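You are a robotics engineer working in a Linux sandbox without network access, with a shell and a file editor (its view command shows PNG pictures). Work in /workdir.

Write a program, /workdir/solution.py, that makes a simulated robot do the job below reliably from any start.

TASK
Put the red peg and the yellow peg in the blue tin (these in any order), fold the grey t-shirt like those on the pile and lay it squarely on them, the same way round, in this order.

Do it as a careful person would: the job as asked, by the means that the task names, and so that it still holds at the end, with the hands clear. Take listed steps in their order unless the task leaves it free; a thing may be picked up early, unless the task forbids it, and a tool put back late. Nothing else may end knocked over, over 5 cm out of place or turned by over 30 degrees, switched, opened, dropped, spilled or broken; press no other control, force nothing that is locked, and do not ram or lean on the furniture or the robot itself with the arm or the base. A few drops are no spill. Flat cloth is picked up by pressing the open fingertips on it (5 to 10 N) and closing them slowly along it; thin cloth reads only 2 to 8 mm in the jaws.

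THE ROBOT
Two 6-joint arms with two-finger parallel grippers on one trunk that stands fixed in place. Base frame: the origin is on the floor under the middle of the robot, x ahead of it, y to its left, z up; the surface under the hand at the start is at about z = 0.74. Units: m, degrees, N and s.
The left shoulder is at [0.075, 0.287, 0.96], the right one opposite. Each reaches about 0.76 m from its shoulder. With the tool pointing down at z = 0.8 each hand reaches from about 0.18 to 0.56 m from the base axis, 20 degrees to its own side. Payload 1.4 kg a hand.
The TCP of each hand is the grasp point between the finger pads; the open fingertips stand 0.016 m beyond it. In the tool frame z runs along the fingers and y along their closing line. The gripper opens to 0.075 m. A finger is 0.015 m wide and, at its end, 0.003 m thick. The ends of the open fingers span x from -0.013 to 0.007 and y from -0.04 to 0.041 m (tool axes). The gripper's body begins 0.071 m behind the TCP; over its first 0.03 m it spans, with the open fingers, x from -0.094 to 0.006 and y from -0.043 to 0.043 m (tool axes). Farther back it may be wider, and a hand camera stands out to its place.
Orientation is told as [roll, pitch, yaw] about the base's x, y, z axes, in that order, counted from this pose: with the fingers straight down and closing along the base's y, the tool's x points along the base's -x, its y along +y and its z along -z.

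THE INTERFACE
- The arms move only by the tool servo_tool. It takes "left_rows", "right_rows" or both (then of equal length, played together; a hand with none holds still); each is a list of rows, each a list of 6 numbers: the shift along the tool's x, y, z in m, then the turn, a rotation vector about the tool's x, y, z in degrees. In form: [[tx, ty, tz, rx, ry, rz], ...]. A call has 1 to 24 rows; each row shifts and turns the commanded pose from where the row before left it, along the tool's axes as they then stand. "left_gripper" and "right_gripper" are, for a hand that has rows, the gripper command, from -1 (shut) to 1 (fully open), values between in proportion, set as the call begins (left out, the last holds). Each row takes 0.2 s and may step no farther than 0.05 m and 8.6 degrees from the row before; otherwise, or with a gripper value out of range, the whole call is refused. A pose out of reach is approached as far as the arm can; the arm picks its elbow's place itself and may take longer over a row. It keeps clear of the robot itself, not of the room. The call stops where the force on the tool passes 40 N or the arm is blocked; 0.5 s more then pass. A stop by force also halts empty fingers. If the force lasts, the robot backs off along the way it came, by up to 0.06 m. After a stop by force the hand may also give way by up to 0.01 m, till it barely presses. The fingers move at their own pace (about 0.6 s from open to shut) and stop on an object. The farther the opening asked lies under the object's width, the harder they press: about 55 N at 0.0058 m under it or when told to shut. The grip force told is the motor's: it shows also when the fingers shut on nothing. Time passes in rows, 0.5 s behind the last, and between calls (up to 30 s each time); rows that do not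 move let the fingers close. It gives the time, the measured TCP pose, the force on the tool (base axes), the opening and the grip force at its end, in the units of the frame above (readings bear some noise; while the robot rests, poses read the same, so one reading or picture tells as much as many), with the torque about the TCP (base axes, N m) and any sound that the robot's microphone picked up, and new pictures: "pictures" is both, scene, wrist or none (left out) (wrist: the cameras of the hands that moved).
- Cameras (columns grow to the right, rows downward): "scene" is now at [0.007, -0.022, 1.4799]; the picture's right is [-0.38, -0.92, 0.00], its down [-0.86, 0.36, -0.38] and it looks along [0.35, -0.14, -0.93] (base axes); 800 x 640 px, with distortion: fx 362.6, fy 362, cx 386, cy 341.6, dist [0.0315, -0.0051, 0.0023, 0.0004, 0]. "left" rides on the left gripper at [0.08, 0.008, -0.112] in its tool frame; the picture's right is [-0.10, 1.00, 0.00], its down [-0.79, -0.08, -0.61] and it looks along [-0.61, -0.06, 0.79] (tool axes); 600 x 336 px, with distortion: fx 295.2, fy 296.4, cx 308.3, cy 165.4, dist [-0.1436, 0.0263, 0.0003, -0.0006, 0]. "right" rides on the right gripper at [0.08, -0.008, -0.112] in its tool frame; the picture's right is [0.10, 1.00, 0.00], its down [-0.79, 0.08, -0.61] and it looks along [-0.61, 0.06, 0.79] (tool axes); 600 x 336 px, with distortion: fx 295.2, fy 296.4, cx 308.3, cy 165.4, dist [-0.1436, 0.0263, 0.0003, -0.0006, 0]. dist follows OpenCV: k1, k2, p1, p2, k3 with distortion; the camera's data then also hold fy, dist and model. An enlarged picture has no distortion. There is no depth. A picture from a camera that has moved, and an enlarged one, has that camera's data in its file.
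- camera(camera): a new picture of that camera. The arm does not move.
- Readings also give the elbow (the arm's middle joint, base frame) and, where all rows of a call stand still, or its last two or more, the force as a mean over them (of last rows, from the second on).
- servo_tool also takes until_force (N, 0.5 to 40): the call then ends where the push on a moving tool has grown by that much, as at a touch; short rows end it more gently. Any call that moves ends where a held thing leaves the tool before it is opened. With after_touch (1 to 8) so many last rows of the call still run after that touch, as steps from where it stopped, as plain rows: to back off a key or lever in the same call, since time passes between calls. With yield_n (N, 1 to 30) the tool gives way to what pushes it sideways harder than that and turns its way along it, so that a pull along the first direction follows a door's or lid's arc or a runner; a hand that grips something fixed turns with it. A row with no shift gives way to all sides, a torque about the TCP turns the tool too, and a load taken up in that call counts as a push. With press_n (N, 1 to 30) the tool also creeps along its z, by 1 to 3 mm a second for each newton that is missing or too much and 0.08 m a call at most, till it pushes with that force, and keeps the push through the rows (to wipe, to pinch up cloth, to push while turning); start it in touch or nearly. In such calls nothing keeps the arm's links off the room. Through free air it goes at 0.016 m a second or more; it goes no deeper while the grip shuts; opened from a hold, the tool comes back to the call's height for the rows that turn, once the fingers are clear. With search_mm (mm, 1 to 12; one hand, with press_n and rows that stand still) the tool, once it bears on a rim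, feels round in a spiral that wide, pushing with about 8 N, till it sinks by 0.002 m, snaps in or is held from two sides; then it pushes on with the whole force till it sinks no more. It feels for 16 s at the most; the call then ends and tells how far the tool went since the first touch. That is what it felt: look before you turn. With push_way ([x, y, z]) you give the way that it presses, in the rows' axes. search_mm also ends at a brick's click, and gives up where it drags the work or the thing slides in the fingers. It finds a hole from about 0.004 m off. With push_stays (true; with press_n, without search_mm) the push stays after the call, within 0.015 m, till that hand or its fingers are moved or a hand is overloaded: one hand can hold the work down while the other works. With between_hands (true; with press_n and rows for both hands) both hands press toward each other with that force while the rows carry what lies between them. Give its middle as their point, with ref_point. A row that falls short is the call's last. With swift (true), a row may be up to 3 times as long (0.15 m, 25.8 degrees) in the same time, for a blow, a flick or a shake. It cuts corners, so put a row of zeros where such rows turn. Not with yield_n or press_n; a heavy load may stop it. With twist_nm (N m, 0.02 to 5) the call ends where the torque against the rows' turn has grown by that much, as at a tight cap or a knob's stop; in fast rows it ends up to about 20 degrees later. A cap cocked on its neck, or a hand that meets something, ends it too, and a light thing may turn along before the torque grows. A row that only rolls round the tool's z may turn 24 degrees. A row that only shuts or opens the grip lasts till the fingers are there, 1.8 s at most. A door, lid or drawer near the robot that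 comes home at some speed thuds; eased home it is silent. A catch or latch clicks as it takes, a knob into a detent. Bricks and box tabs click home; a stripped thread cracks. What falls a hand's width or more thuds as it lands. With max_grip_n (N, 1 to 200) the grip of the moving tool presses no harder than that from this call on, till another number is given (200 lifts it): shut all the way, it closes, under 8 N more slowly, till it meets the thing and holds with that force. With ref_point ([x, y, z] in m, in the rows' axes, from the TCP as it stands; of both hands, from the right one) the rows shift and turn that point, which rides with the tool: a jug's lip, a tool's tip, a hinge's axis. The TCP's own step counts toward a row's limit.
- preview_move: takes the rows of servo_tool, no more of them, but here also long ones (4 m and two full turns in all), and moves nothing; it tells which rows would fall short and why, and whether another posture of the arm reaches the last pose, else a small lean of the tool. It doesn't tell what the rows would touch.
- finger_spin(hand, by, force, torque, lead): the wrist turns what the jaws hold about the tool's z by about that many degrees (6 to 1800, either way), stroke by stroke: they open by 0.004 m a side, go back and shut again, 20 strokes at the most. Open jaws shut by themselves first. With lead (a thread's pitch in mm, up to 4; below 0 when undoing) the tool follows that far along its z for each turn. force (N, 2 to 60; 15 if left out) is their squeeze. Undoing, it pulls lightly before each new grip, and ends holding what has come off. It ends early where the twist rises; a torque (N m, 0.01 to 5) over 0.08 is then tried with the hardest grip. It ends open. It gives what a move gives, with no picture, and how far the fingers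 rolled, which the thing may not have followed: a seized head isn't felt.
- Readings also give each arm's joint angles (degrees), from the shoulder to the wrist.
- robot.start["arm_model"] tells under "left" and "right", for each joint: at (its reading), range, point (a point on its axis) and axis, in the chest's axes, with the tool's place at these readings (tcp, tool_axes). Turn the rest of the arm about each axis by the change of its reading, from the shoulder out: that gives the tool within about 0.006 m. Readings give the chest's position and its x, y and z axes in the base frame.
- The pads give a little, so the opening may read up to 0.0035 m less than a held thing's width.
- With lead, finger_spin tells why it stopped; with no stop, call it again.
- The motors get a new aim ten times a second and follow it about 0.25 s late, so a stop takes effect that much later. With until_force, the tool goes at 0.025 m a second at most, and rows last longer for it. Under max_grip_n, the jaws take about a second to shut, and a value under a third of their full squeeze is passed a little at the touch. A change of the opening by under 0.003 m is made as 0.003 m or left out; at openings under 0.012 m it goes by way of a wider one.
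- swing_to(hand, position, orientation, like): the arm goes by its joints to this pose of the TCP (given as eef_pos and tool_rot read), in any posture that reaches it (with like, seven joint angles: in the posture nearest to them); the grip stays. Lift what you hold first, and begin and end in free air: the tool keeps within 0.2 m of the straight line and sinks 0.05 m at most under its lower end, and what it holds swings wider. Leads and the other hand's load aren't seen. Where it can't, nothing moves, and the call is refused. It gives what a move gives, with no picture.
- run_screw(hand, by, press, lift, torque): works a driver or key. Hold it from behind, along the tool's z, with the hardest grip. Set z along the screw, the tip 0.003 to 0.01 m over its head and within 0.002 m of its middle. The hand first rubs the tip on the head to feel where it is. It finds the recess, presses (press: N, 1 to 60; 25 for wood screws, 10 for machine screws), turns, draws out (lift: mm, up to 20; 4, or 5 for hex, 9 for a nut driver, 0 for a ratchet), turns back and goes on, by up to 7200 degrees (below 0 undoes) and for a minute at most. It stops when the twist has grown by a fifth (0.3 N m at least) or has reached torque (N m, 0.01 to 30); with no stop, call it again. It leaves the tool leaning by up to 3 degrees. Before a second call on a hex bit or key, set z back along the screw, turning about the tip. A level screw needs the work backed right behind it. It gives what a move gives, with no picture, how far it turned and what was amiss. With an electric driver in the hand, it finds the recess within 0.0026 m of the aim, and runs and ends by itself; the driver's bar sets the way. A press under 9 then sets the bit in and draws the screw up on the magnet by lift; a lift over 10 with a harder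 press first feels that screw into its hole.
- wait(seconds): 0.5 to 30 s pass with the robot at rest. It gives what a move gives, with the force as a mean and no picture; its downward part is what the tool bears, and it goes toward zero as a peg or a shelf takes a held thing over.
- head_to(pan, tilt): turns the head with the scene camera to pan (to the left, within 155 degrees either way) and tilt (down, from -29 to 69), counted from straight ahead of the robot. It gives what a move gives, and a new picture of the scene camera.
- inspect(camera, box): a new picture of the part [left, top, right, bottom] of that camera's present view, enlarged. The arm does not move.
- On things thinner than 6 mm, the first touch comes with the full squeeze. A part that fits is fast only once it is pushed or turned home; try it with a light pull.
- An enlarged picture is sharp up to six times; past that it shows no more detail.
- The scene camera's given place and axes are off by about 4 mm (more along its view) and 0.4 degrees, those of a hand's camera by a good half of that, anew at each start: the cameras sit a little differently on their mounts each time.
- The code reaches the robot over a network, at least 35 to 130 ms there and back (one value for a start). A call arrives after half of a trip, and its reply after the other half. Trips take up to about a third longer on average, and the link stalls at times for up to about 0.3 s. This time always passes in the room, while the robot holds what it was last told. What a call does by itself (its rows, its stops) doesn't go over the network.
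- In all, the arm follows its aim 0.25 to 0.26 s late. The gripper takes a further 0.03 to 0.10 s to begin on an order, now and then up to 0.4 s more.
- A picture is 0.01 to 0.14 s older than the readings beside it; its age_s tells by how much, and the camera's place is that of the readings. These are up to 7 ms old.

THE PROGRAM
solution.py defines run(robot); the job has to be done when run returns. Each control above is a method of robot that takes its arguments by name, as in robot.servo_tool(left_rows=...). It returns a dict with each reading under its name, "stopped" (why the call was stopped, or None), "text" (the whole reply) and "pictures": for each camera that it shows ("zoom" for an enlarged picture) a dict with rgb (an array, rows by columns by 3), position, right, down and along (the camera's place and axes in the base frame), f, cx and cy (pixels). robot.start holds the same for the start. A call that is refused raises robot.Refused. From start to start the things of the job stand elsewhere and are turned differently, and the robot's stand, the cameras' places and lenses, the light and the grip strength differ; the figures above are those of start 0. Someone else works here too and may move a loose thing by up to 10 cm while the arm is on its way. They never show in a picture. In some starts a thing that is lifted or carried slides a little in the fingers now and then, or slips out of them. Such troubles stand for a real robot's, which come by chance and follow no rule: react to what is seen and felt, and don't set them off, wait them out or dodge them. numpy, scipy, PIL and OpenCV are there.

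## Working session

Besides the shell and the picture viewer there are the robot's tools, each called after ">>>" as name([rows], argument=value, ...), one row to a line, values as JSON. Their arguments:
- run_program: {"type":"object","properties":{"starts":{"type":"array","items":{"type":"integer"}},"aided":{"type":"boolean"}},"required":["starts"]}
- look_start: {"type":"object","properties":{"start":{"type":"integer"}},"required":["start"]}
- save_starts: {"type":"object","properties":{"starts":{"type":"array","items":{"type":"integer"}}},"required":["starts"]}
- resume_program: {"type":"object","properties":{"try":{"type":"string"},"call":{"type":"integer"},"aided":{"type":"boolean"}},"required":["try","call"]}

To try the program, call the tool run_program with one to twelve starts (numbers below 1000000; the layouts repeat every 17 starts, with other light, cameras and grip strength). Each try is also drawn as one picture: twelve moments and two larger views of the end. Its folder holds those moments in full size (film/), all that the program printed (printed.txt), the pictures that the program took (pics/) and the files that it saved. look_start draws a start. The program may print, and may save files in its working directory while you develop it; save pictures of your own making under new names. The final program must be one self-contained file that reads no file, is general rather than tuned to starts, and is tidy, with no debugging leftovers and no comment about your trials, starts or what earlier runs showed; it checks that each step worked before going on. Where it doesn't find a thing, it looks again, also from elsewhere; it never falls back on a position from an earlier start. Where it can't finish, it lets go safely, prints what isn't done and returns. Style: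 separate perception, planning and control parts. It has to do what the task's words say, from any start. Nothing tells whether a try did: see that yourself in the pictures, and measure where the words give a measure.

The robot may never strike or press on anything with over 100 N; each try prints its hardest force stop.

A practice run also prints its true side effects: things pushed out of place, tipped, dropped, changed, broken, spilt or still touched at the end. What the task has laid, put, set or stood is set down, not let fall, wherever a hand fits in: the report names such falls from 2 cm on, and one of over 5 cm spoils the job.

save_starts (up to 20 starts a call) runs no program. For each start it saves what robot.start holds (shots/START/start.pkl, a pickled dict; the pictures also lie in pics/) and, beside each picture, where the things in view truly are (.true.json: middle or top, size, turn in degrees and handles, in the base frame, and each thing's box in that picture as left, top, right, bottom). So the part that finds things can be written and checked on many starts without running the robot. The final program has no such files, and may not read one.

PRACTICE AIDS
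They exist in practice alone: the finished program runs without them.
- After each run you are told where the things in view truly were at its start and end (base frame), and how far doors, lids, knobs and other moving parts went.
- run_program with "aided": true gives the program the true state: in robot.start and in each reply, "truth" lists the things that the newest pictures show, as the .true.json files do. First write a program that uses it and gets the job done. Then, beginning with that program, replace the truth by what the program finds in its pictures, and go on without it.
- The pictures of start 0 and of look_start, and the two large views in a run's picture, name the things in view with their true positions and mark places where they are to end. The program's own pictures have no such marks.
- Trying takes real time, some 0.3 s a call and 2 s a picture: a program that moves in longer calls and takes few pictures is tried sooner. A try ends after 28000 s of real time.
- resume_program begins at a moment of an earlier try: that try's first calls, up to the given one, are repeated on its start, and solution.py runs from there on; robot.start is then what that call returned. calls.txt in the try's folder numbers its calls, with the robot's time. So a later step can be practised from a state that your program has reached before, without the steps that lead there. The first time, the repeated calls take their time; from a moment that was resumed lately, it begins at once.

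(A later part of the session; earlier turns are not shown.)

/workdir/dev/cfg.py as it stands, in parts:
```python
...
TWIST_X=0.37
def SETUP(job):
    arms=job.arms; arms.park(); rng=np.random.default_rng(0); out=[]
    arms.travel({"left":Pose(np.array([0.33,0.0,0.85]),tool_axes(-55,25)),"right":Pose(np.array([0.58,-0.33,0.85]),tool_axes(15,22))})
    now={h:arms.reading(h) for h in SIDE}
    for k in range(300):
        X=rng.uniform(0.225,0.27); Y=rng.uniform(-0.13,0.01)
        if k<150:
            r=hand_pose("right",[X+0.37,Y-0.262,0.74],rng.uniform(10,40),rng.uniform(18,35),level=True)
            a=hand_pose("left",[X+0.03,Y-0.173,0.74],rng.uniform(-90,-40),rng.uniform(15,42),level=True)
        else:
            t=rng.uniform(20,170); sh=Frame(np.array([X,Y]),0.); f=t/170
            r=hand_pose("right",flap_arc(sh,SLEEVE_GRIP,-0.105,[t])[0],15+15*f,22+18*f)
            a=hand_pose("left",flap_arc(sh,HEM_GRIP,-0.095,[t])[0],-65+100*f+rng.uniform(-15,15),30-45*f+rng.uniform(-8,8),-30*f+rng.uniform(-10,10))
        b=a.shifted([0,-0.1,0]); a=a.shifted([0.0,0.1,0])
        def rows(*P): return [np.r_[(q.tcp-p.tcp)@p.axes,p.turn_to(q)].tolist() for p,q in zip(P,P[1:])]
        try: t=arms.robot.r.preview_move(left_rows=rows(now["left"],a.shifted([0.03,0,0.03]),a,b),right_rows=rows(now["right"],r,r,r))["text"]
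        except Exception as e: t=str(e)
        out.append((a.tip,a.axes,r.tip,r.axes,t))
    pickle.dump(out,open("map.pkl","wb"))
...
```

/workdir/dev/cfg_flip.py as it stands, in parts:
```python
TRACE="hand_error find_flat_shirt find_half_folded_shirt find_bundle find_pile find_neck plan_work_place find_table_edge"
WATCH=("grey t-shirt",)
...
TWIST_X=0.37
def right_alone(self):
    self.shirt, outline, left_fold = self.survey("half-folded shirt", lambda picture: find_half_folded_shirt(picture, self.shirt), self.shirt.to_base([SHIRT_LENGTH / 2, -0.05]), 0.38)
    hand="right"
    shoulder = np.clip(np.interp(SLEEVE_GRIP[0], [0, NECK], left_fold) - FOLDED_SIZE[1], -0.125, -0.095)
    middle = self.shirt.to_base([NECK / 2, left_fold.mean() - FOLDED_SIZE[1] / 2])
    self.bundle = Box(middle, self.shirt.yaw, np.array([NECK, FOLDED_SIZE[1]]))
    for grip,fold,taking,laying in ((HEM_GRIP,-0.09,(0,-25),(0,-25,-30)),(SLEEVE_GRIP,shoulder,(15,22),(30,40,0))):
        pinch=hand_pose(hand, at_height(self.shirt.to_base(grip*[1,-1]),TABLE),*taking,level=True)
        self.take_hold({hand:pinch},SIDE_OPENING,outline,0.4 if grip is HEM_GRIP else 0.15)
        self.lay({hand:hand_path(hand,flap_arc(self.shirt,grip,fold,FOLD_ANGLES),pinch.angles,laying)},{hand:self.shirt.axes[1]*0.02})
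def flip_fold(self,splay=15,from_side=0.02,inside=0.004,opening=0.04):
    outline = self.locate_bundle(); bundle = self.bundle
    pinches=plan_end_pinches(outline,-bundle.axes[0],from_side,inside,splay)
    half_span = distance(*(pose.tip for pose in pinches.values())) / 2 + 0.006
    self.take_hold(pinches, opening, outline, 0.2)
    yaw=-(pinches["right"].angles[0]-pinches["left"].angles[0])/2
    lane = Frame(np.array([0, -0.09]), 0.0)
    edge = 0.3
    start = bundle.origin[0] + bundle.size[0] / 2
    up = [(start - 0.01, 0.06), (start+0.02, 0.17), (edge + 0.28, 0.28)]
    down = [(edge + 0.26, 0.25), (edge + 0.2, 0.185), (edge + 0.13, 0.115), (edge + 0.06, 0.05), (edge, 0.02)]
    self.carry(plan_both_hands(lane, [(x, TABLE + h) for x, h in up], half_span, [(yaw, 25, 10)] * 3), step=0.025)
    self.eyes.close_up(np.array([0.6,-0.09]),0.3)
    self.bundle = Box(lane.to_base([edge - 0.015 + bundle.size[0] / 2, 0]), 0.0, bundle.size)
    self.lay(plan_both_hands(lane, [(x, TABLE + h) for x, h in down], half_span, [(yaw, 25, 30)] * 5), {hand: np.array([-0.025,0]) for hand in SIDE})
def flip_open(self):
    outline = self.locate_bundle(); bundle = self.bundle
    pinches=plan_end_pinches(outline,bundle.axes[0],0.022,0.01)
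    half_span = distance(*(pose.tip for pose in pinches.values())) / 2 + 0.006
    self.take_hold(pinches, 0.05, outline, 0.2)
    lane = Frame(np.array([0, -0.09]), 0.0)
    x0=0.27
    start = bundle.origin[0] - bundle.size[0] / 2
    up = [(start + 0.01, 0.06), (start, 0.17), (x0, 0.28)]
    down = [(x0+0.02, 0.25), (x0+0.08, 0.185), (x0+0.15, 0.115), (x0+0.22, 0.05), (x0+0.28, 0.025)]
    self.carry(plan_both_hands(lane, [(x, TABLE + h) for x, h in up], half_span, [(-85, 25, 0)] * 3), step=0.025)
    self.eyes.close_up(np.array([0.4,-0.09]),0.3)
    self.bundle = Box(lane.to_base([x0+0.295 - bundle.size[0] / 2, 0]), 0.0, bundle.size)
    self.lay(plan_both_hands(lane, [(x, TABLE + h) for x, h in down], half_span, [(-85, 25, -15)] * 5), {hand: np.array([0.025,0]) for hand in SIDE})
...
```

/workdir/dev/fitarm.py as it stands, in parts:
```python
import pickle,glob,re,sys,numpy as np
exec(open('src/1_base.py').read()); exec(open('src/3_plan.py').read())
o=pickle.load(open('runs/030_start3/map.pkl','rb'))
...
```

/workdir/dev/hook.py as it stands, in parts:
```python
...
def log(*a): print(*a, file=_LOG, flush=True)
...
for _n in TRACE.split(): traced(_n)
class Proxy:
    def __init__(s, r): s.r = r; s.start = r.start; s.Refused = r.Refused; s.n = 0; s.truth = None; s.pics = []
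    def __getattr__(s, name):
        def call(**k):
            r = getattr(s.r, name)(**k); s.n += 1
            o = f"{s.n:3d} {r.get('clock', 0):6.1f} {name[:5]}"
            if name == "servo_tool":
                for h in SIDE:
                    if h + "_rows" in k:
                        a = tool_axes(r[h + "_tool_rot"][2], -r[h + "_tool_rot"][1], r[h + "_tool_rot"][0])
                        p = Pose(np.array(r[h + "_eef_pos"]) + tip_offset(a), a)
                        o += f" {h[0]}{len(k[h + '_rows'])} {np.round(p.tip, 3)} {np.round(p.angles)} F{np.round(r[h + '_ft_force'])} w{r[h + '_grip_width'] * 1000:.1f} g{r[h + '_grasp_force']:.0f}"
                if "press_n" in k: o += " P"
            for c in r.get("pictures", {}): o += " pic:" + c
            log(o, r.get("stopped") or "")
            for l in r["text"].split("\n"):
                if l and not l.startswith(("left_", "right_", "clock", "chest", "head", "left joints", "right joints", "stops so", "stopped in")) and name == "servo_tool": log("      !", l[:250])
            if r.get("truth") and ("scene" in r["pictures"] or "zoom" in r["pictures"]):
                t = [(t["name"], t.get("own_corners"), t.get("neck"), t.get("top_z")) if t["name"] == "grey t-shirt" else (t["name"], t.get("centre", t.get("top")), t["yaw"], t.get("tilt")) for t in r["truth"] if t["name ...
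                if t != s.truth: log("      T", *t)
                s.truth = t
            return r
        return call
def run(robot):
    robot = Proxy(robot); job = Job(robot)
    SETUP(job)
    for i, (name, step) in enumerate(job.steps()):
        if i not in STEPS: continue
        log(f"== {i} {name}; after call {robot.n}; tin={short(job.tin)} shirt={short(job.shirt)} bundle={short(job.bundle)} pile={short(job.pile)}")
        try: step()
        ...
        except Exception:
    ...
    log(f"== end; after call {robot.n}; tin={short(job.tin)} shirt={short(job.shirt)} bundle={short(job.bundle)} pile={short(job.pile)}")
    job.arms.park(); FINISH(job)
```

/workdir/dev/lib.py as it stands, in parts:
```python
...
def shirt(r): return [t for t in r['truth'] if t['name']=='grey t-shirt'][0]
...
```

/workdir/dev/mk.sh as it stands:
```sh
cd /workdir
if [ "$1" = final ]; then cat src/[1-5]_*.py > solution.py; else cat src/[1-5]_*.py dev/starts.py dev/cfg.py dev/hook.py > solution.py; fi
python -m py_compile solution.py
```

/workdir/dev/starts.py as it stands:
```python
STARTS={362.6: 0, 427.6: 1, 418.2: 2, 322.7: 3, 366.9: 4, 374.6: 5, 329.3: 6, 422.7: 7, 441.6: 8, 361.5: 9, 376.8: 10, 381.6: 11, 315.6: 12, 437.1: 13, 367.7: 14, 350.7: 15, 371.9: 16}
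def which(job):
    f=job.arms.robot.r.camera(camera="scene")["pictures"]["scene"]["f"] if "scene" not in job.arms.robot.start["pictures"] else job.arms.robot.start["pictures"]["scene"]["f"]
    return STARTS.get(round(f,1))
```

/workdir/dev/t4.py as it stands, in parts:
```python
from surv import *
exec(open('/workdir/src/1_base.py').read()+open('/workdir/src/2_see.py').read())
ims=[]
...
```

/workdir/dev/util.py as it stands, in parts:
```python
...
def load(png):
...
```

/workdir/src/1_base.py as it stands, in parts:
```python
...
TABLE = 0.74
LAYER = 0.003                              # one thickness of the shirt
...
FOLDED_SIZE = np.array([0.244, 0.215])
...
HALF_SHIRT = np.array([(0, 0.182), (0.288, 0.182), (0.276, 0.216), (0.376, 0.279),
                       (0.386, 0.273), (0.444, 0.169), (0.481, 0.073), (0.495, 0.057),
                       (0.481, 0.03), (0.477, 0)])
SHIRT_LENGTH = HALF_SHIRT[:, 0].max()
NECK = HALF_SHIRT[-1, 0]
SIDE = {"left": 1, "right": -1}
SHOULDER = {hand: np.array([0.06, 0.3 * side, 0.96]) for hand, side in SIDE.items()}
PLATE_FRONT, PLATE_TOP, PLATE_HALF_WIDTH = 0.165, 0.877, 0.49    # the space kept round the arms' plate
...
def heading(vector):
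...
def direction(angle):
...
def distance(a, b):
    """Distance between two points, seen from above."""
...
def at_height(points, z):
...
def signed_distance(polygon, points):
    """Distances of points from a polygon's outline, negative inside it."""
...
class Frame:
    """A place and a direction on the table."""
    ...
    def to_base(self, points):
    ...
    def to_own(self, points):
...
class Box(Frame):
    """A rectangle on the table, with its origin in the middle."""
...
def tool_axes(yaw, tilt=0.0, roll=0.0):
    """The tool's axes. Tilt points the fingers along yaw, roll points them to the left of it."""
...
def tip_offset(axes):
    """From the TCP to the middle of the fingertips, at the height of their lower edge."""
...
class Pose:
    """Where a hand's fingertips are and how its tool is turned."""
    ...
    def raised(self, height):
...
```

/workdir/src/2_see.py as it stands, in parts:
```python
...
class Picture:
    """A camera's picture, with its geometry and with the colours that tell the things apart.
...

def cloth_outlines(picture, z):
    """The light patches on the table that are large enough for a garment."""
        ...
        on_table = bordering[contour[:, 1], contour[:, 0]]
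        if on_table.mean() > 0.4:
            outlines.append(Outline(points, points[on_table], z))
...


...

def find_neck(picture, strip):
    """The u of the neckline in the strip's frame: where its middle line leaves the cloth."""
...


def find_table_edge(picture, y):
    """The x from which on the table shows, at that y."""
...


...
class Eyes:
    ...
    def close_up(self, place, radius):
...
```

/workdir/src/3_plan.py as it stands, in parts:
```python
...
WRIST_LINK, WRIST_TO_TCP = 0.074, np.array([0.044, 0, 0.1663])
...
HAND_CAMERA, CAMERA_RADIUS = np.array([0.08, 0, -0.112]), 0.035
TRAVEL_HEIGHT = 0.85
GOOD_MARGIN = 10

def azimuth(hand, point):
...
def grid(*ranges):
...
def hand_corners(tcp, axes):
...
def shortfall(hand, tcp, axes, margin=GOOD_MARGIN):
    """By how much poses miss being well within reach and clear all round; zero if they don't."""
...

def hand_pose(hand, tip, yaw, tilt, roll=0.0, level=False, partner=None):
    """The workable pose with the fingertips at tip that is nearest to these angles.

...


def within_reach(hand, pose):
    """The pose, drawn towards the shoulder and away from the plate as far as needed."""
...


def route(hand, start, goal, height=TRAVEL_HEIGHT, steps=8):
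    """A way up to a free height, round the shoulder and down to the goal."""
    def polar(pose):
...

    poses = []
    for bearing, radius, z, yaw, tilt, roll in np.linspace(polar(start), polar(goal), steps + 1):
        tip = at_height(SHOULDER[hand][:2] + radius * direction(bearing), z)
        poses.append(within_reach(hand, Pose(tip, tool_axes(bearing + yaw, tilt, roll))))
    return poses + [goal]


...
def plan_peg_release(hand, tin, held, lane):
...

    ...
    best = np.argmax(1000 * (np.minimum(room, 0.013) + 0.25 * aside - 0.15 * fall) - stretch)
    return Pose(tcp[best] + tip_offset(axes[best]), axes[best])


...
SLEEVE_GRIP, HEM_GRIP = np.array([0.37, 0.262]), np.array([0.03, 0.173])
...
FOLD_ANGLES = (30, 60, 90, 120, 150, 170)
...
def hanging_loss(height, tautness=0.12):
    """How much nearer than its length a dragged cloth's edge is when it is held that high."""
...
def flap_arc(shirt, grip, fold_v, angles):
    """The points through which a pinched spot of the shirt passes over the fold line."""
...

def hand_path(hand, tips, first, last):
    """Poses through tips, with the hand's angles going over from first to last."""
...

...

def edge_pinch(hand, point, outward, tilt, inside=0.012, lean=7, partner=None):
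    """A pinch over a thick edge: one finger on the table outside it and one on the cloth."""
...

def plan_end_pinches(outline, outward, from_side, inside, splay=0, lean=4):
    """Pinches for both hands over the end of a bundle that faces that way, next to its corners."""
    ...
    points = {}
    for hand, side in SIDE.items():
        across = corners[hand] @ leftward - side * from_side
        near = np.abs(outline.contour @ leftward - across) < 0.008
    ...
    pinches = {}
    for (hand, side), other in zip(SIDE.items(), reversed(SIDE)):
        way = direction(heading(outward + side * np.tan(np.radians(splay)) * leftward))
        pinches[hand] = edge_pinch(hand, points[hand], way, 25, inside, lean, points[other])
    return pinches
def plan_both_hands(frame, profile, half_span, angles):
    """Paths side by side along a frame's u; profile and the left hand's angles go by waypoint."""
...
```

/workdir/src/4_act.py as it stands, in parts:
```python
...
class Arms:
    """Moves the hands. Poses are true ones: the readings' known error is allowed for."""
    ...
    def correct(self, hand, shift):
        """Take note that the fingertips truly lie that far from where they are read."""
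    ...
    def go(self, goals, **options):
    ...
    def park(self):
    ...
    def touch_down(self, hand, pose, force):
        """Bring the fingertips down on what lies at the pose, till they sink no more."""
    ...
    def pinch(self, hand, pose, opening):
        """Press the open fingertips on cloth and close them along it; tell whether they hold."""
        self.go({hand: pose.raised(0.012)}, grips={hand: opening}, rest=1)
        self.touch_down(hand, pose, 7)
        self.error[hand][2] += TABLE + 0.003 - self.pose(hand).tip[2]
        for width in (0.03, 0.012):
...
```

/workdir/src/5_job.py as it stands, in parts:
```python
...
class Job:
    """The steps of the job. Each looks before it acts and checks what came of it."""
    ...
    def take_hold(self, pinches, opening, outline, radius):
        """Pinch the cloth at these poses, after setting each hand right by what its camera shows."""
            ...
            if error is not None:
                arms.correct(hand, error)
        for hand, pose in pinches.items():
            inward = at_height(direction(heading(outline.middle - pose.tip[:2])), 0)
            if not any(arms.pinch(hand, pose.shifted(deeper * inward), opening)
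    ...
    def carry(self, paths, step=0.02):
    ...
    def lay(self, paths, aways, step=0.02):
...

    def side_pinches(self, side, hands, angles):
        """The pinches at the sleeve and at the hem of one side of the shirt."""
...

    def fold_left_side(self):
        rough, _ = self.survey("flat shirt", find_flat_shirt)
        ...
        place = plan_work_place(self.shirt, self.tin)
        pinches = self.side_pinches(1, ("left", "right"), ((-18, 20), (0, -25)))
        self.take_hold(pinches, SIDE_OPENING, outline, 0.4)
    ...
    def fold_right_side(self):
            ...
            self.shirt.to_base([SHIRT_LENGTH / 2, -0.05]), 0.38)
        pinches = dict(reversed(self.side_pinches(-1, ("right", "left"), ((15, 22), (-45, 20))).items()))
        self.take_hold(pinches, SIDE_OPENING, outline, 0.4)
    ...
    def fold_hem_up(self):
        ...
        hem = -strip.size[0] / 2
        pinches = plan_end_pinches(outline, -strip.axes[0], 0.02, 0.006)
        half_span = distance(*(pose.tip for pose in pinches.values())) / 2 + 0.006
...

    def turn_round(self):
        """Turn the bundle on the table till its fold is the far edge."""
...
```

```bash
cd /workdir && python - <<'EOF'
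p='src/3_plan.py'; s=open(p).read()
a=s.index("def hand_pose("); b=s.index("def within_reach(")
s=s[:a]+'''def hand_pose(hand, tip, yaw, tilt, roll=0.0, level=False, partner=None, under=None):
    """The workable pose with the fingertips at tip that is nearest to these angles.

    With level, the roll is kept, so that both fingertips meet the cloth. With partner, the
    place of the other hand's fingertips, the hand keeps to its own half of the room between.
    With under, the pose of the other hand, the wrist keeps clear of the arm that reaches past.
    """
    tip = np.asarray(tip, float)
    turns, tilts, rolls = grid(np.arange(-45, 46, 5), np.arange(-24, 49, 2),
                               [0] if level else np.arange(-32, 33, 4))
    axes = tool_axes(yaw + turns, tilt + tilts, roll + rolls)
    tcp = tip - tip_offset(axes)
    cost = (turns / 12) ** 2 + (tilts / 12) ** 2 + (rolls / 10) ** 2 + shortfall(hand, tcp, axes)
    if partner is not None:
        across = (hand_corners(tcp, axes) - tip)[..., :2] @ direction(heading(partner[:2] - tip[:2]))
        cost += 1000 * np.maximum(0, across.max(axis=1) - distance(partner, tip) / 2)
    if under is not None:
        arm = Frame(SHOULDER[OTHER[hand]][:2], azimuth(OTHER[hand], under.tcp - under.axes @ WRIST_TO_TCP))
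        cost += 1000 * np.maximum(0, WRIST_ROOM - SIDE[hand] * arm.to_own(tcp - axes @ WRIST_TO_TCP)[:, 1])
    return Pose(tip, axes[np.argmin(cost)])


'''+s[b:]
s=s.replace("TRAVEL_HEIGHT = 0.85\n","WRIST_ROOM = 0.13           # between a wrist and the other arm\nTRAVEL_HEIGHT = 0.85\n")
s=s.replace('''    poses = []
    for bearing, radius, z, yaw, tilt, roll in np.linspace(polar(start), polar(goal), steps + 1):
        tip = at_height(SHOULDER[hand][:2] + radius * direction(bearing), z)
''','''    poses, side = [], SIDE[hand]
    widest = max(side * start.tip[1], side * goal.tip[1], 0.45)
    for bearing, radius, z, yaw, tilt, roll in np.linspace(polar(start), polar(goal), steps + 1):
        outward = side * direction(bearing)[1]
        if outward > 0:
            radius = min(radius, (widest - side * SHOULDER[hand][1]) / outward)
        tip = at_height(SHOULDER[hand][:2] + radius * direction(bearing), z)
''')
s=s.replace('"""A way up to a free height, round the shoulder and down to the goal."""','"""A way up to a free height, round the shoulder without swinging wide, and down to the goal."""')
a=s.index("def hand_path("); b=s.index("def edge_pinch(")
s=s[:a]+'''def hand_path(hand, tips, first, last, under=None):
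    """Poses through tips, with the hand's angles going over from first to last."""
    angles = np.linspace(first, last, len(tips) + 1)[1:]
    return [hand_pose(hand, tip, *wanted, under=other)
            for tip, wanted, other in zip(tips, angles, under or [None] * len(tips))]


def plan_side_pinches(shirt, hand):
    """The pinches on that hand's side of the shirt: the other hand's at the hem, its own at the sleeve."""
    sleeve_angles, hem_angles = {"left": ((-18, 20), (0, -25)), "right": ((18, 22), (-45, 20))}[hand]
    sleeve_tip, hem_tip = at_height(shirt.to_base([SLEEVE_GRIP, HEM_GRIP] * np.array([1, SIDE[hand]])), TABLE)
    sleeve = hand_pose(hand, sleeve_tip, *sleeve_angles, level=True)
    return {OTHER[hand]: hand_pose(OTHER[hand], hem_tip, *hem_angles, level=True, under=sleeve), hand: sleeve}


def plan_left_fold(shirt, place, pinches):
    """Lift the left side, drag the shirt to its place by it, and fold it in."""
    jobs = {"left": (SLEEVE_GRIP, (0.372, 0.222), 0.115, 0.107, (-15, 28, 0), (-30, 40, 0)),
            "right": (HEM_GRIP, (0.034, 0.149), 0.04, 0.1, (5, -5, 35), (5, -5, 45))}
    paths = {}
    for hand, (grip, held, height, fold, dragging, laying) in jobs.items():
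        start = shirt.to_base([grip[0], grip[1] - hanging_loss(height)])
        drag = at_height(np.linspace(start, place.to_base(held), 3), TABLE + height)
        arc = flap_arc(place, grip, fold, FOLD_ANGLES[2:])
        paths[hand] = (hand_path(hand, drag, pinches[hand].angles, dragging)
                       + hand_path(hand, arc, dragging, laying))
    return paths


def plan_right_fold(shirt, left_fold, pinches):
    """Fold the right side in, so that the strip is as wide as the shirts of the pile."""
    fold = np.clip(np.interp(SLEEVE_GRIP[0], [0, NECK], left_fold) - FOLDED_SIZE[1], -0.125, -0.095)
    sleeve = hand_path("right", flap_arc(shirt, SLEEVE_GRIP, fold, FOLD_ANGLES),
                       pinches["right"].angles, (30, 40, 0))
    hem = hand_path("left", flap_arc(shirt, HEM_GRIP, -0.092, FOLD_ANGLES),
                    pinches["left"].angles, (35, -15, -30), under=sleeve)
    return {"left": hem, "right": sleeve}


'''+s[b:]
s=s.replace("def plan_end_pinches(outline, outward, from_side, inside, splay=0, lean=4):","def plan_end_pinches(outline, outward, from_side, inside, splay=0, lean=7):")
s=s.replace('''    for (hand, side), other in zip(SIDE.items(), reversed(SIDE)):
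''','''    for hand, side in SIDE.items():
''').replace("points[other])","points[OTHER[hand]])")
s=s.replace("    return Pose(tcp[best] + tip_offset(axes[best]), axes[best])\n","    return Pose(tcp[best] + tip_offset(axes[best]) - 0.005 * at_height(along[best], 0), axes[best])\n")
open(p,'w').write(s)

p='src/1_base.py'; s=open(p).read()
s=s.replace('SHOULDER = {hand','OTHER = {"left": "right", "right": "left"}\nSHOULDER = {hand')
open(p,'w').write(s)

p='src/2_see.py'; s=open(p).read()
s=s.replace("def cloth_outlines(picture, z):","def cloth_outlines(picture, z, least_on_table=0.4):").replace("if on_table.mean() > 0.4:","if on_table.mean() > least_on_table:")
a=s.index("def find_neck("); b=s.index("def find_table_edge(")
s=s[:a]+'''def find_neck(picture, expected):
    """The frame at the middle of the strip's neckline, of which the hands may hide a part."""
    edges = [outline.edge for outline in cloth_outlines(picture, TABLE + LAYER, least_on_table=0.03)]
    points = np.vstack([np.zeros((0, 2))] + edges)
    points = points[(np.abs(expected.to_own(points) + [0.02, 0]) < [0.09, 0.16]).all(axis=1)]
    if len(points) < 15:
        return None
    half = np.vstack([(0, 0.103), (0.468, 0.103), HALF_SHIRT[6:]]) - [NECK, 0]
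    polygon = np.vstack([half, half[-2::-1] * [1, -1]])

    def misfit(place):
        return signed_distance(polygon, Frame(place[:2], place[2]).to_own(points))

    guesses = expected.to_base([(u, v) for u in (-0.03, 0, 0.03) for v in (-0.025, 0, 0.025)])
    places = [robust_fit(misfit, [*guess, expected.yaw], [0.03, 0.03, 4], (0.008, 0.002)) for guess in guesses]
    place = max(places, key=lambda place: np.exp(-(misfit(place) / 0.003) ** 2).sum())
    return Frame(place[:2], place[2]) if np.sum(np.abs(misfit(place)) < 0.003) >= 15 else None


'''+s[b:]
open(p,'w').write(s)

p='src/4_act.py'; s=open(p).read()
s=s.replace('''        self.go({hand: pose.raised(0.012)}, grips={hand: opening}, rest=1)
        self.touch_down(hand, pose, 7)
''','''        self.go({hand: pose.raised(0.016)}, grips={hand: opening}, rest=1)
        for _ in range(2):
            if distance(self.pose(hand).tip, pose.tip) > 0.004:
                self.go({hand: pose.raised(0.014)}, rest=1)
        self.touch_down(hand, pose, 7)
''')
open(p,'w').write(s)

p='src/5_job.py'; s=open(p).read()
s=s.replace('''                arms.correct(hand, error)
        for hand, pose in pinches.items():
''','''                arms.correct(hand, error)
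''')
a=s.index("    def side_pinches("); b=s.index("    def fold_left_side(")
s=s[:a]+s[b:]
s=s.replace('''self.side_pinches(1, ("left", "right"), ((-18, 20), (0, -25)))''','plan_side_pinches(self.shirt, "left")')
s=s.replace('''dict(reversed(self.side_pinches(-1, ("right", "left"), ((15, 22), (-45, 20))).items()))''','plan_side_pinches(self.shirt, "right")')
a=s.index("        pinches = plan_end_pinches(outline, -strip"); b=s.index("    def turn_round(")
s=s[:a]+'''        pinches = plan_end_pinches(outline, -strip.axes[0], 0.022, 0.01)
        tips = strip.to_own([pose.tip for pose in pinches.values()])
        half_span, lane = np.ptp(tips[:, 1]) / 2 + 0.005, Frame(strip.to_base([0, tips[:, 1].mean()]), strip.yaw)
        self.take_hold(pinches, 0.05, outline, 0.25)
        height, top = 0.27, hem + 0.22 - strip.to_base([hem, 0])[0]
        self.carry(plan_both_hands(lane, [(hem + 0.015, TABLE + 0.05), (hem + 0.01, TABLE + 0.16), (top, TABLE + height)],
                                   half_span, [(-88, 25, 0), (-88, 28, 5), (-88, 32, 12)]), step=0.025)
        expected = Frame(lane.to_base([top + NECK - hanging_loss(height, 0.06), 0]), lane.yaw)
        neck = find_neck(self.eyes.close_up(expected.origin, 0.2), expected) or expected
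        end, reach = SHIRT_LENGTH - NECK - 0.035, FOLDED_SIZE[0] - 0.025
        profile = [(end - reach * (1 + direction(angle)[0]), TABLE + 0.015 + 0.9 * reach * direction(angle)[1])
                   for angle in (90, 115, 140, 160, 176)]
        self.bundle = Box(neck.to_base([SHIRT_LENGTH - NECK - FOLDED_SIZE[0] / 2, 0]), neck.yaw, FOLDED_SIZE)
        self.lay(plan_both_hands(neck, profile, half_span, np.linspace((-88, 25, 0), (-85, 27, -15), 5)),
                 {hand: neck.axes[0] * 0.02 for hand in SIDE}, step=0.025)

'''+s[b:]
open(p,'w').write(s)

p='dev/hook.py'; s=open(p).read()
s=s.replace("class Proxy:",'''_follow=Arms.follow
def follow(self,paths,*a,**k):
    try: return _follow(self,paths,*a,**k)
    finally: log("      d",*[f"{h[0]}{np.round(1000*(self.pose(h).tip-p[-1].tip))}" for h,p in paths.items()])
Arms.follow=follow
_rf=robust_fit
def robust_fit(m,g,sp,sc):
    r=_rf(m,g,sp,sc)
    if len(r)==6 and sc[0]==20 and len(sc)==4: log("   > fit",np.round(r[:3]*1000),np.round(r[3:],1),len(m(r)),np.mean(np.abs(m(r))<4).round(2))
    return r
class Proxy:''')
s=s.replace("    job.arms.park(); FINISH(job)","    try: job.arms.park(); FINISH(job)\n    except Exception as e: print('END',e)")
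s=s.replace('if t != s.truth: log("      T", *t)','if t != s.truth and t: log("      T", *t)')
open(p,'w').write(s)

s=open('dev/cfg_flip.py').read()
a=s.index("def right_alone"); b=s.index("def flip_fold")
s=s[:a]+s[b:]
s=s.replace("inside=0.004,opening=0.04","inside=0.012,opening=0.05").replace("plan_end_pinches(outline,bundle.axes[0],0.022,0.01)","plan_end_pinches(outline,bundle.axes[0],0.022,0.012)").replace("self.take_hold(pinches, 0.05, outline, 0.2)","self.take_hold(pinches, 0.055, outline, 0.2)")
s=s.replace("hand_error ","")
a=s.index("def SETUP")
s=s[:a]+'''def SETUP(job):
    global TWIST_X
    F={0:1,3:2,7:1,8:2,1:3,9:2}[which(job)]
    Job.turn_over={1:flip_fold,2:flip_open,3:lambda s:flip_fold(s,45,0.006,0.012,0.05)}[F]
    if F==2: TWIST_X=0.41
def FINISH(job): job.eyes.close_up(job.bundle.origin,0.25)
'''
open('dev/cfg.py','w').write(s)
EOF
sh dev/mk.sh; cat > dev/t6.py <<'EOF'
import sys; sys.path.insert(0,'/workdir/dev')
from util import *
for f in ('1_base','2_see','3_plan'): exec(open(f'/workdir/src/{f}.py').read())
np.set_printoptions(precision=3,suppress=True,linewidth=200)
import time
for f,e in (('runs/029_start1/pics/141_zoom.png',(0.58,-0.005)),('runs/027_start0/pics/138_zoom.png',(0.53,-0.06))):
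    t=time.time(); print(find_neck(Picture(load(f)),Frame(np.array(e),0.)),time.time()-t)
for X,Y in ((0.23,-0.12),(0.225,-0.1),(0.23,-0.03),(0.263,0)):
    sh=Frame(np.array([X,Y]),0.); P=plan_side_pinches(sh,'right'); print(X,Y,{h:(p.angles.round(),shortfall(h,p.tcp,p.axes).round()) for h,p in P.items()})
    print('   ',[(p.angles.round()) for p in plan_right_fold(sh,np.array([0.09,0.105]),P)['left']])
for X,Y in ((0.184,-0.08),(0.184,-0.23),(0.284,-0.13)):
    sh=Frame(np.array([X,Y]),0.); P=plan_side_pinches(sh,'left'); print(X,Y,{h:(p.angles.round(),shortfall(h,p.tcp,p.axes).round()) for h,p in P.items()})
EOF
python dev/t6.py
```

```text
Frame(origin=array([ 0.564, -0.021]), yaw=np.float64(5.7423435826643345)) 0.18713831901550293
None 0.07094264030456543
0.23 -0.12 {'left': (array([-70.,  46.,  -0.]), np.float64(0.0)), 'right': (array([18., 22., -0.]), np.float64(0.0))}
    [array([-58.,  38.,  -9.]), array([-35.,  22., -22.]), array([-17.,  19., -19.]), array([  0.,   5., -20.]), array([ 18.,  -5., -25.]), array([ 35., -15., -30.])]
0.225 -0.1 {'left': (array([-70.,  40.,  -0.]), np.float64(0.0)), 'right': (array([18., 22., -0.]), np.float64(0.0))}
    [array([-57.,  33.,  -9.]), array([-35.,  20., -18.]), array([-17.,  12., -19.]), array([  0.,   3., -20.]), array([ 18.,  -6., -25.]), array([ 35., -15., -30.])]
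0.23 -0.03 {'left': (array([-65.,  24.,   0.]), np.float64(0.0)), 'right': (array([18., 22., -0.]), np.float64(0.0))}
    [array([-53.,  17.,  -5.]), array([-32.,  11., -10.]), array([-15.,   4., -15.]), array([  2.,  -2., -20.]), array([ 18.,  -9., -25.]), array([ 35., -15., -30.])]
0.263 0 {'left': (array([-45.,  20.,   0.]), np.float64(0.0)), 'right': (array([18., 22., -0.]), np.float64(0.0))}
    [array([-32.,  14.,  -5.]), array([-18.,   8., -10.]), array([ -5.,   2., -15.]), array([  8.,  -3., -20.]), array([ 22.,  -9., -25.]), array([ 35., -15., -30.])]
0.184 -0.08 {'right': (array([  0., -25.,   0.]), np.float64(0.0)), 'left': (array([-18.,  20.,   0.]), np.float64(0.0))}
0.184 -0.23 {'right': (array([  0., -25.,   0.]), np.float64(0.0)), 'left': (array([-18.,  20.,   0.]), np.float64(0.0))}
0.284 -0.13 {'right': (array([  0., -21.,   0.]), np.float64(0.0)), 'left': (array([-18.,  30.,   0.]), np.float64(0.0))}
```

```bash
cd /workdir && wc -l src/*.py dev/cfg.py dev/hook.py && cat src/1_base.py && cat dev/cfg.py && cat dev/mk.sh
```

```text
  180 src/1_base.py
  438 src/2_see.py
  314 src/3_plan.py
  149 src/4_act.py
  300 src/5_job.py
   39 dev/cfg.py
   67 dev/hook.py
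 1487 total
"""Put two pegs in a tin, fold a t-shirt like those on a pile and lay it on the pile.

The shirt lies face down with its collar away from the robot. Its sides are folded in and its
hem is folded up. The bundle is then turned round and turned over, which leaves it face up with
the collar away from the robot, and is drawn onto the pile by one corner.

Lengths are in m, angles in degrees and forces in N. A garment's own frame has u towards the
collar and v to the left of that.
"""
import re
from dataclasses import dataclass

import cv2
import numpy as np
from scipy import ndimage
from scipy.optimize import least_squares
from scipy.spatial.transform import Rotation

# ======================================================================================
# The things and the robot
# ======================================================================================

TABLE = 0.74
LAYER = 0.003                              # one thickness of the shirt
PEG_SIZE = np.array([0.076, 0.02, 0.016])
TIN_INSIDE = np.array([0.104, 0.094])
TIN_WALL, TIN_FLOOR, TIN_RIM = 0.003, 0.744, 0.775
FOLDED_SIZE = np.array([0.244, 0.215])
PILE_TOP = 0.781
# The left half of the flat shirt, from the hem's corner round the sleeve to the collar.
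HALF_SHIRT = np.array([(0, 0.182), (0.288, 0.182), (0.276, 0.216), (0.376, 0.279),
                       (0.386, 0.273), (0.444, 0.169), (0.481, 0.073), (0.495, 0.057),
                       (0.481, 0.03), (0.477, 0)])
SHIRT_LENGTH = HALF_SHIRT[:, 0].max()
NECK = HALF_SHIRT[-1, 0]

SIDE = {"left": 1, "right": -1}
OTHER = {"left": "right", "right": "left"}
SHOULDER = {hand: np.array([0.06, 0.3 * side, 0.96]) for hand, side in SIDE.items()}
PLATE_FRONT, PLATE_TOP, PLATE_HALF_WIDTH = 0.165, 0.877, 0.49    # the space kept round the arms' plate
FULL_OPENING = 0.075
FINGERTIP = np.array([-0.003, 0, 0.016])   # in the tool frame
TOOL_DOWN = np.diag([-1.0, 1.0, -1.0])


class Setback(Exception):
    """A step did not work."""


# ======================================================================================
# Geometry
# ======================================================================================

def wrap(angle, period=360):
    return (angle + period / 2) % period - period / 2


def heading(vector):
    return float(np.degrees(np.arctan2(vector[1], vector[0])))


def direction(angle):
    return np.array([np.cos(np.radians(angle)), np.sin(np.radians(angle))])


def distance(a, b):
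    """Distance between two points, seen from above."""
    return float(np.hypot(a[0] - b[0], a[1] - b[1]))


def at_height(points, z):
    points = np.asarray(points, float)[..., :2]
    return np.concatenate([points, np.full(points.shape[:-1] + (1,), z)], axis=-1)


def signed_distance(polygon, points):
    """Distances of points from a polygon's outline, negative inside it."""
    edges = np.roll(polygon, -1, axis=0) - polygon
    spokes = np.reshape(points, (-1, 1, 2)) - polygon
    along = np.clip((spokes * edges).sum(-1) / ((edges ** 2).sum(-1) + 1e-18), 0, 1)
    gaps = np.linalg.norm(spokes - along[..., None] * edges, axis=-1).min(axis=1)
    straddles = (spokes[..., 1] < 0) != (spokes[..., 1] < edges[:, 1])
    leftward = edges[:, 0] * spokes[..., 1] > edges[:, 1] * spokes[..., 0]
    inside = (straddles & (leftward == (edges[:, 1] > 0))).sum(axis=1) % 2 == 1
    return np.where(inside, -gaps, gaps)


def robust_fit(misfit, guess, spread, scales):
    """Parameters within about spread of guess that make most of misfit's values small."""
    guess, spread = np.asarray(guess, float), np.asarray(spread, float)
    step = np.zeros(len(guess))
    for scale in scales:
        def residuals(step):
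            errors = misfit(guess + step * spread) / scale
            return np.r_[0.6 * np.sign(errors) * np.sqrt(np.log1p(errors ** 2)), step]
        step = least_squares(residuals, step, xtol=1e-4, ftol=1e-4, max_nfev=40).x
    return guess + step * spread


@dataclass(frozen=True)
class Frame:
    """A place and a direction on the table."""
    origin: np.ndarray
    yaw: float

    @property
    def axes(self):
        return np.array([direction(self.yaw), direction(self.yaw + 90)])

    def to_base(self, points):
        return self.origin + np.asarray(points, float) @ self.axes

    def to_own(self, points):
        return (np.asarray(points, float)[..., :2] - self.origin) @ self.axes.T


@dataclass(frozen=True)
class Box(Frame):
    """A rectangle on the table, with its origin in the middle."""
    size: np.ndarray

    def corner(self, signs):
        return self.to_base(np.multiply(signs, self.size) / 2)

    @property
    def polygon(self):
        return self.corner([(1, 1), (-1, 1), (-1, -1), (1, -1)])


def tool_axes(yaw, tilt=0.0, roll=0.0):
    """The tool's axes. Tilt points the fingers along yaw, roll points them to the left of it."""
    angles = np.stack(np.broadcast_arrays(roll, np.negative(tilt), yaw), axis=-1)
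    return Rotation.from_euler("xyz", angles, degrees=True).as_matrix() @ TOOL_DOWN


def tip_offset(axes):
    """From the TCP to the middle of the fingertips, at the height of their lower edge."""
    return axes @ FINGERTIP - 0.01 * np.abs(axes[..., 2, :1]) * [0, 0, 1]


@dataclass(frozen=True)
class Pose:
    """Where a hand's fingertips are and how its tool is turned."""
    tip: np.ndarray
    axes: np.ndarray

    @property
    def tcp(self):
        return self.tip - tip_offset(self.axes)

    @property
    def angles(self):
        """Yaw, tilt and roll."""
        roll, pitch, yaw = Rotation.from_matrix(self.axes @ TOOL_DOWN).as_euler("xyz", degrees=True)
        return np.array([yaw, -pitch, roll])

    def shifted(self, shift):
        return Pose(self.tip + shift, self.axes)

    def raised(self, height):
        return self.shifted([0, 0, height])

    def turn_to(self, other):
        """The rotation vector, about the tool's axes, that gives the other pose's axes."""
        return Rotation.from_matrix(self.axes.T @ other.axes).as_rotvec(degrees=True)

    def towards(self, other, share):
        turn = Rotation.from_rotvec(self.turn_to(other) * share, degrees=True).as_matrix()
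        return Pose(self.tip + (other.tip - self.tip) * share, self.axes @ turn)


def shirt_polygon(left_fold=None):
    """The flat shirt's outline; left_fold is the v of its left fold at hem and shoulder."""
    left = HALF_SHIRT
    if left_fold is not None:
        shoulder = np.interp(left_fold[1], HALF_SHIRT[:3:-1, 1], HALF_SHIRT[:3:-1, 0])
        left = np.vstack([(0, left_fold[0]), (shoulder, left_fold[1]), HALF_SHIRT[6:]])
    return np.vstack([left, HALF_SHIRT[-2::-1] * [1, -1]])


TRACE="find_flat_shirt find_half_folded_shirt find_bundle find_pile find_neck plan_work_place find_table_edge"
WATCH=("grey t-shirt",)
STEPS=range(9)
TWIST_X=0.37
def flip_fold(self,splay=15,from_side=0.02,inside=0.012,opening=0.05):
    outline = self.locate_bundle(); bundle = self.bundle
    pinches=plan_end_pinches(outline,-bundle.axes[0],from_side,inside,splay)
    half_span = distance(*(pose.tip for pose in pinches.values())) / 2 + 0.006
    self.take_hold(pinches, opening, outline, 0.2)
    yaw=-(pinches["right"].angles[0]-pinches["left"].angles[0])/2
    lane = Frame(np.array([0, -0.09]), 0.0)
    edge = 0.3
    start = bundle.origin[0] + bundle.size[0] / 2
    up = [(start - 0.01, 0.06), (start+0.02, 0.17), (edge + 0.28, 0.28)]
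    down = [(edge + 0.26, 0.25), (edge + 0.2, 0.185), (edge + 0.13, 0.115), (edge + 0.06, 0.05), (edge, 0.02)]
    self.carry(plan_both_hands(lane, [(x, TABLE + h) for x, h in up], half_span, [(yaw, 25, 10)] * 3), step=0.025)
    self.eyes.close_up(np.array([0.6,-0.09]),0.3)
    self.bundle = Box(lane.to_base([edge - 0.015 + bundle.size[0] / 2, 0]), 0.0, bundle.size)
    self.lay(plan_both_hands(lane, [(x, TABLE + h) for x, h in down], half_span, [(yaw, 25, 30)] * 5), {hand: np.array([-0.025,0]) for hand in SIDE})
def flip_open(self):
    outline = self.locate_bundle(); bundle = self.bundle
    pinches=plan_end_pinches(outline,bundle.axes[0],0.022,0.012)
    half_span = distance(*(pose.tip for pose in pinches.values())) / 2 + 0.006
    self.take_hold(pinches, 0.055, outline, 0.2)
    lane = Frame(np.array([0, -0.09]), 0.0)
    x0=0.27
    start = bundle.origin[0] - bundle.size[0] / 2
    up = [(start + 0.01, 0.06), (start, 0.17), (x0, 0.28)]
    down = [(x0+0.02, 0.25), (x0+0.08, 0.185), (x0+0.15, 0.115), (x0+0.22, 0.05), (x0+0.28, 0.025)]
    self.carry(plan_both_hands(lane, [(x, TABLE + h) for x, h in up], half_span, [(-85, 25, 0)] * 3), step=0.025)
    self.eyes.close_up(np.array([0.4,-0.09]),0.3)
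    self.bundle = Box(lane.to_base([x0+0.295 - bundle.size[0] / 2, 0]), 0.0, bundle.size)
    self.lay(plan_both_hands(lane, [(x, TABLE + h) for x, h in down], half_span, [(-85, 25, -15)] * 5), {hand: np.array([0.025,0]) for hand in SIDE})
def SETUP(job):
    global TWIST_X
    F={0:1,3:2,7:1,8:2,1:3,9:2}[which(job)]
    Job.turn_over={1:flip_fold,2:flip_open,3:lambda s:flip_fold(s,45,0.006,0.012,0.05)}[F]
    if F==2: TWIST_X=0.41
def FINISH(job): job.eyes.close_up(job.bundle.origin,0.25)
cd /workdir
if [ "$1" = final ]; then cat src/[1-5]_*.py > solution.py; else cat src/[1-5]_*.py dev/starts.py dev/cfg.py dev/hook.py > solution.py; fi
python -m py_compile solution.py
```

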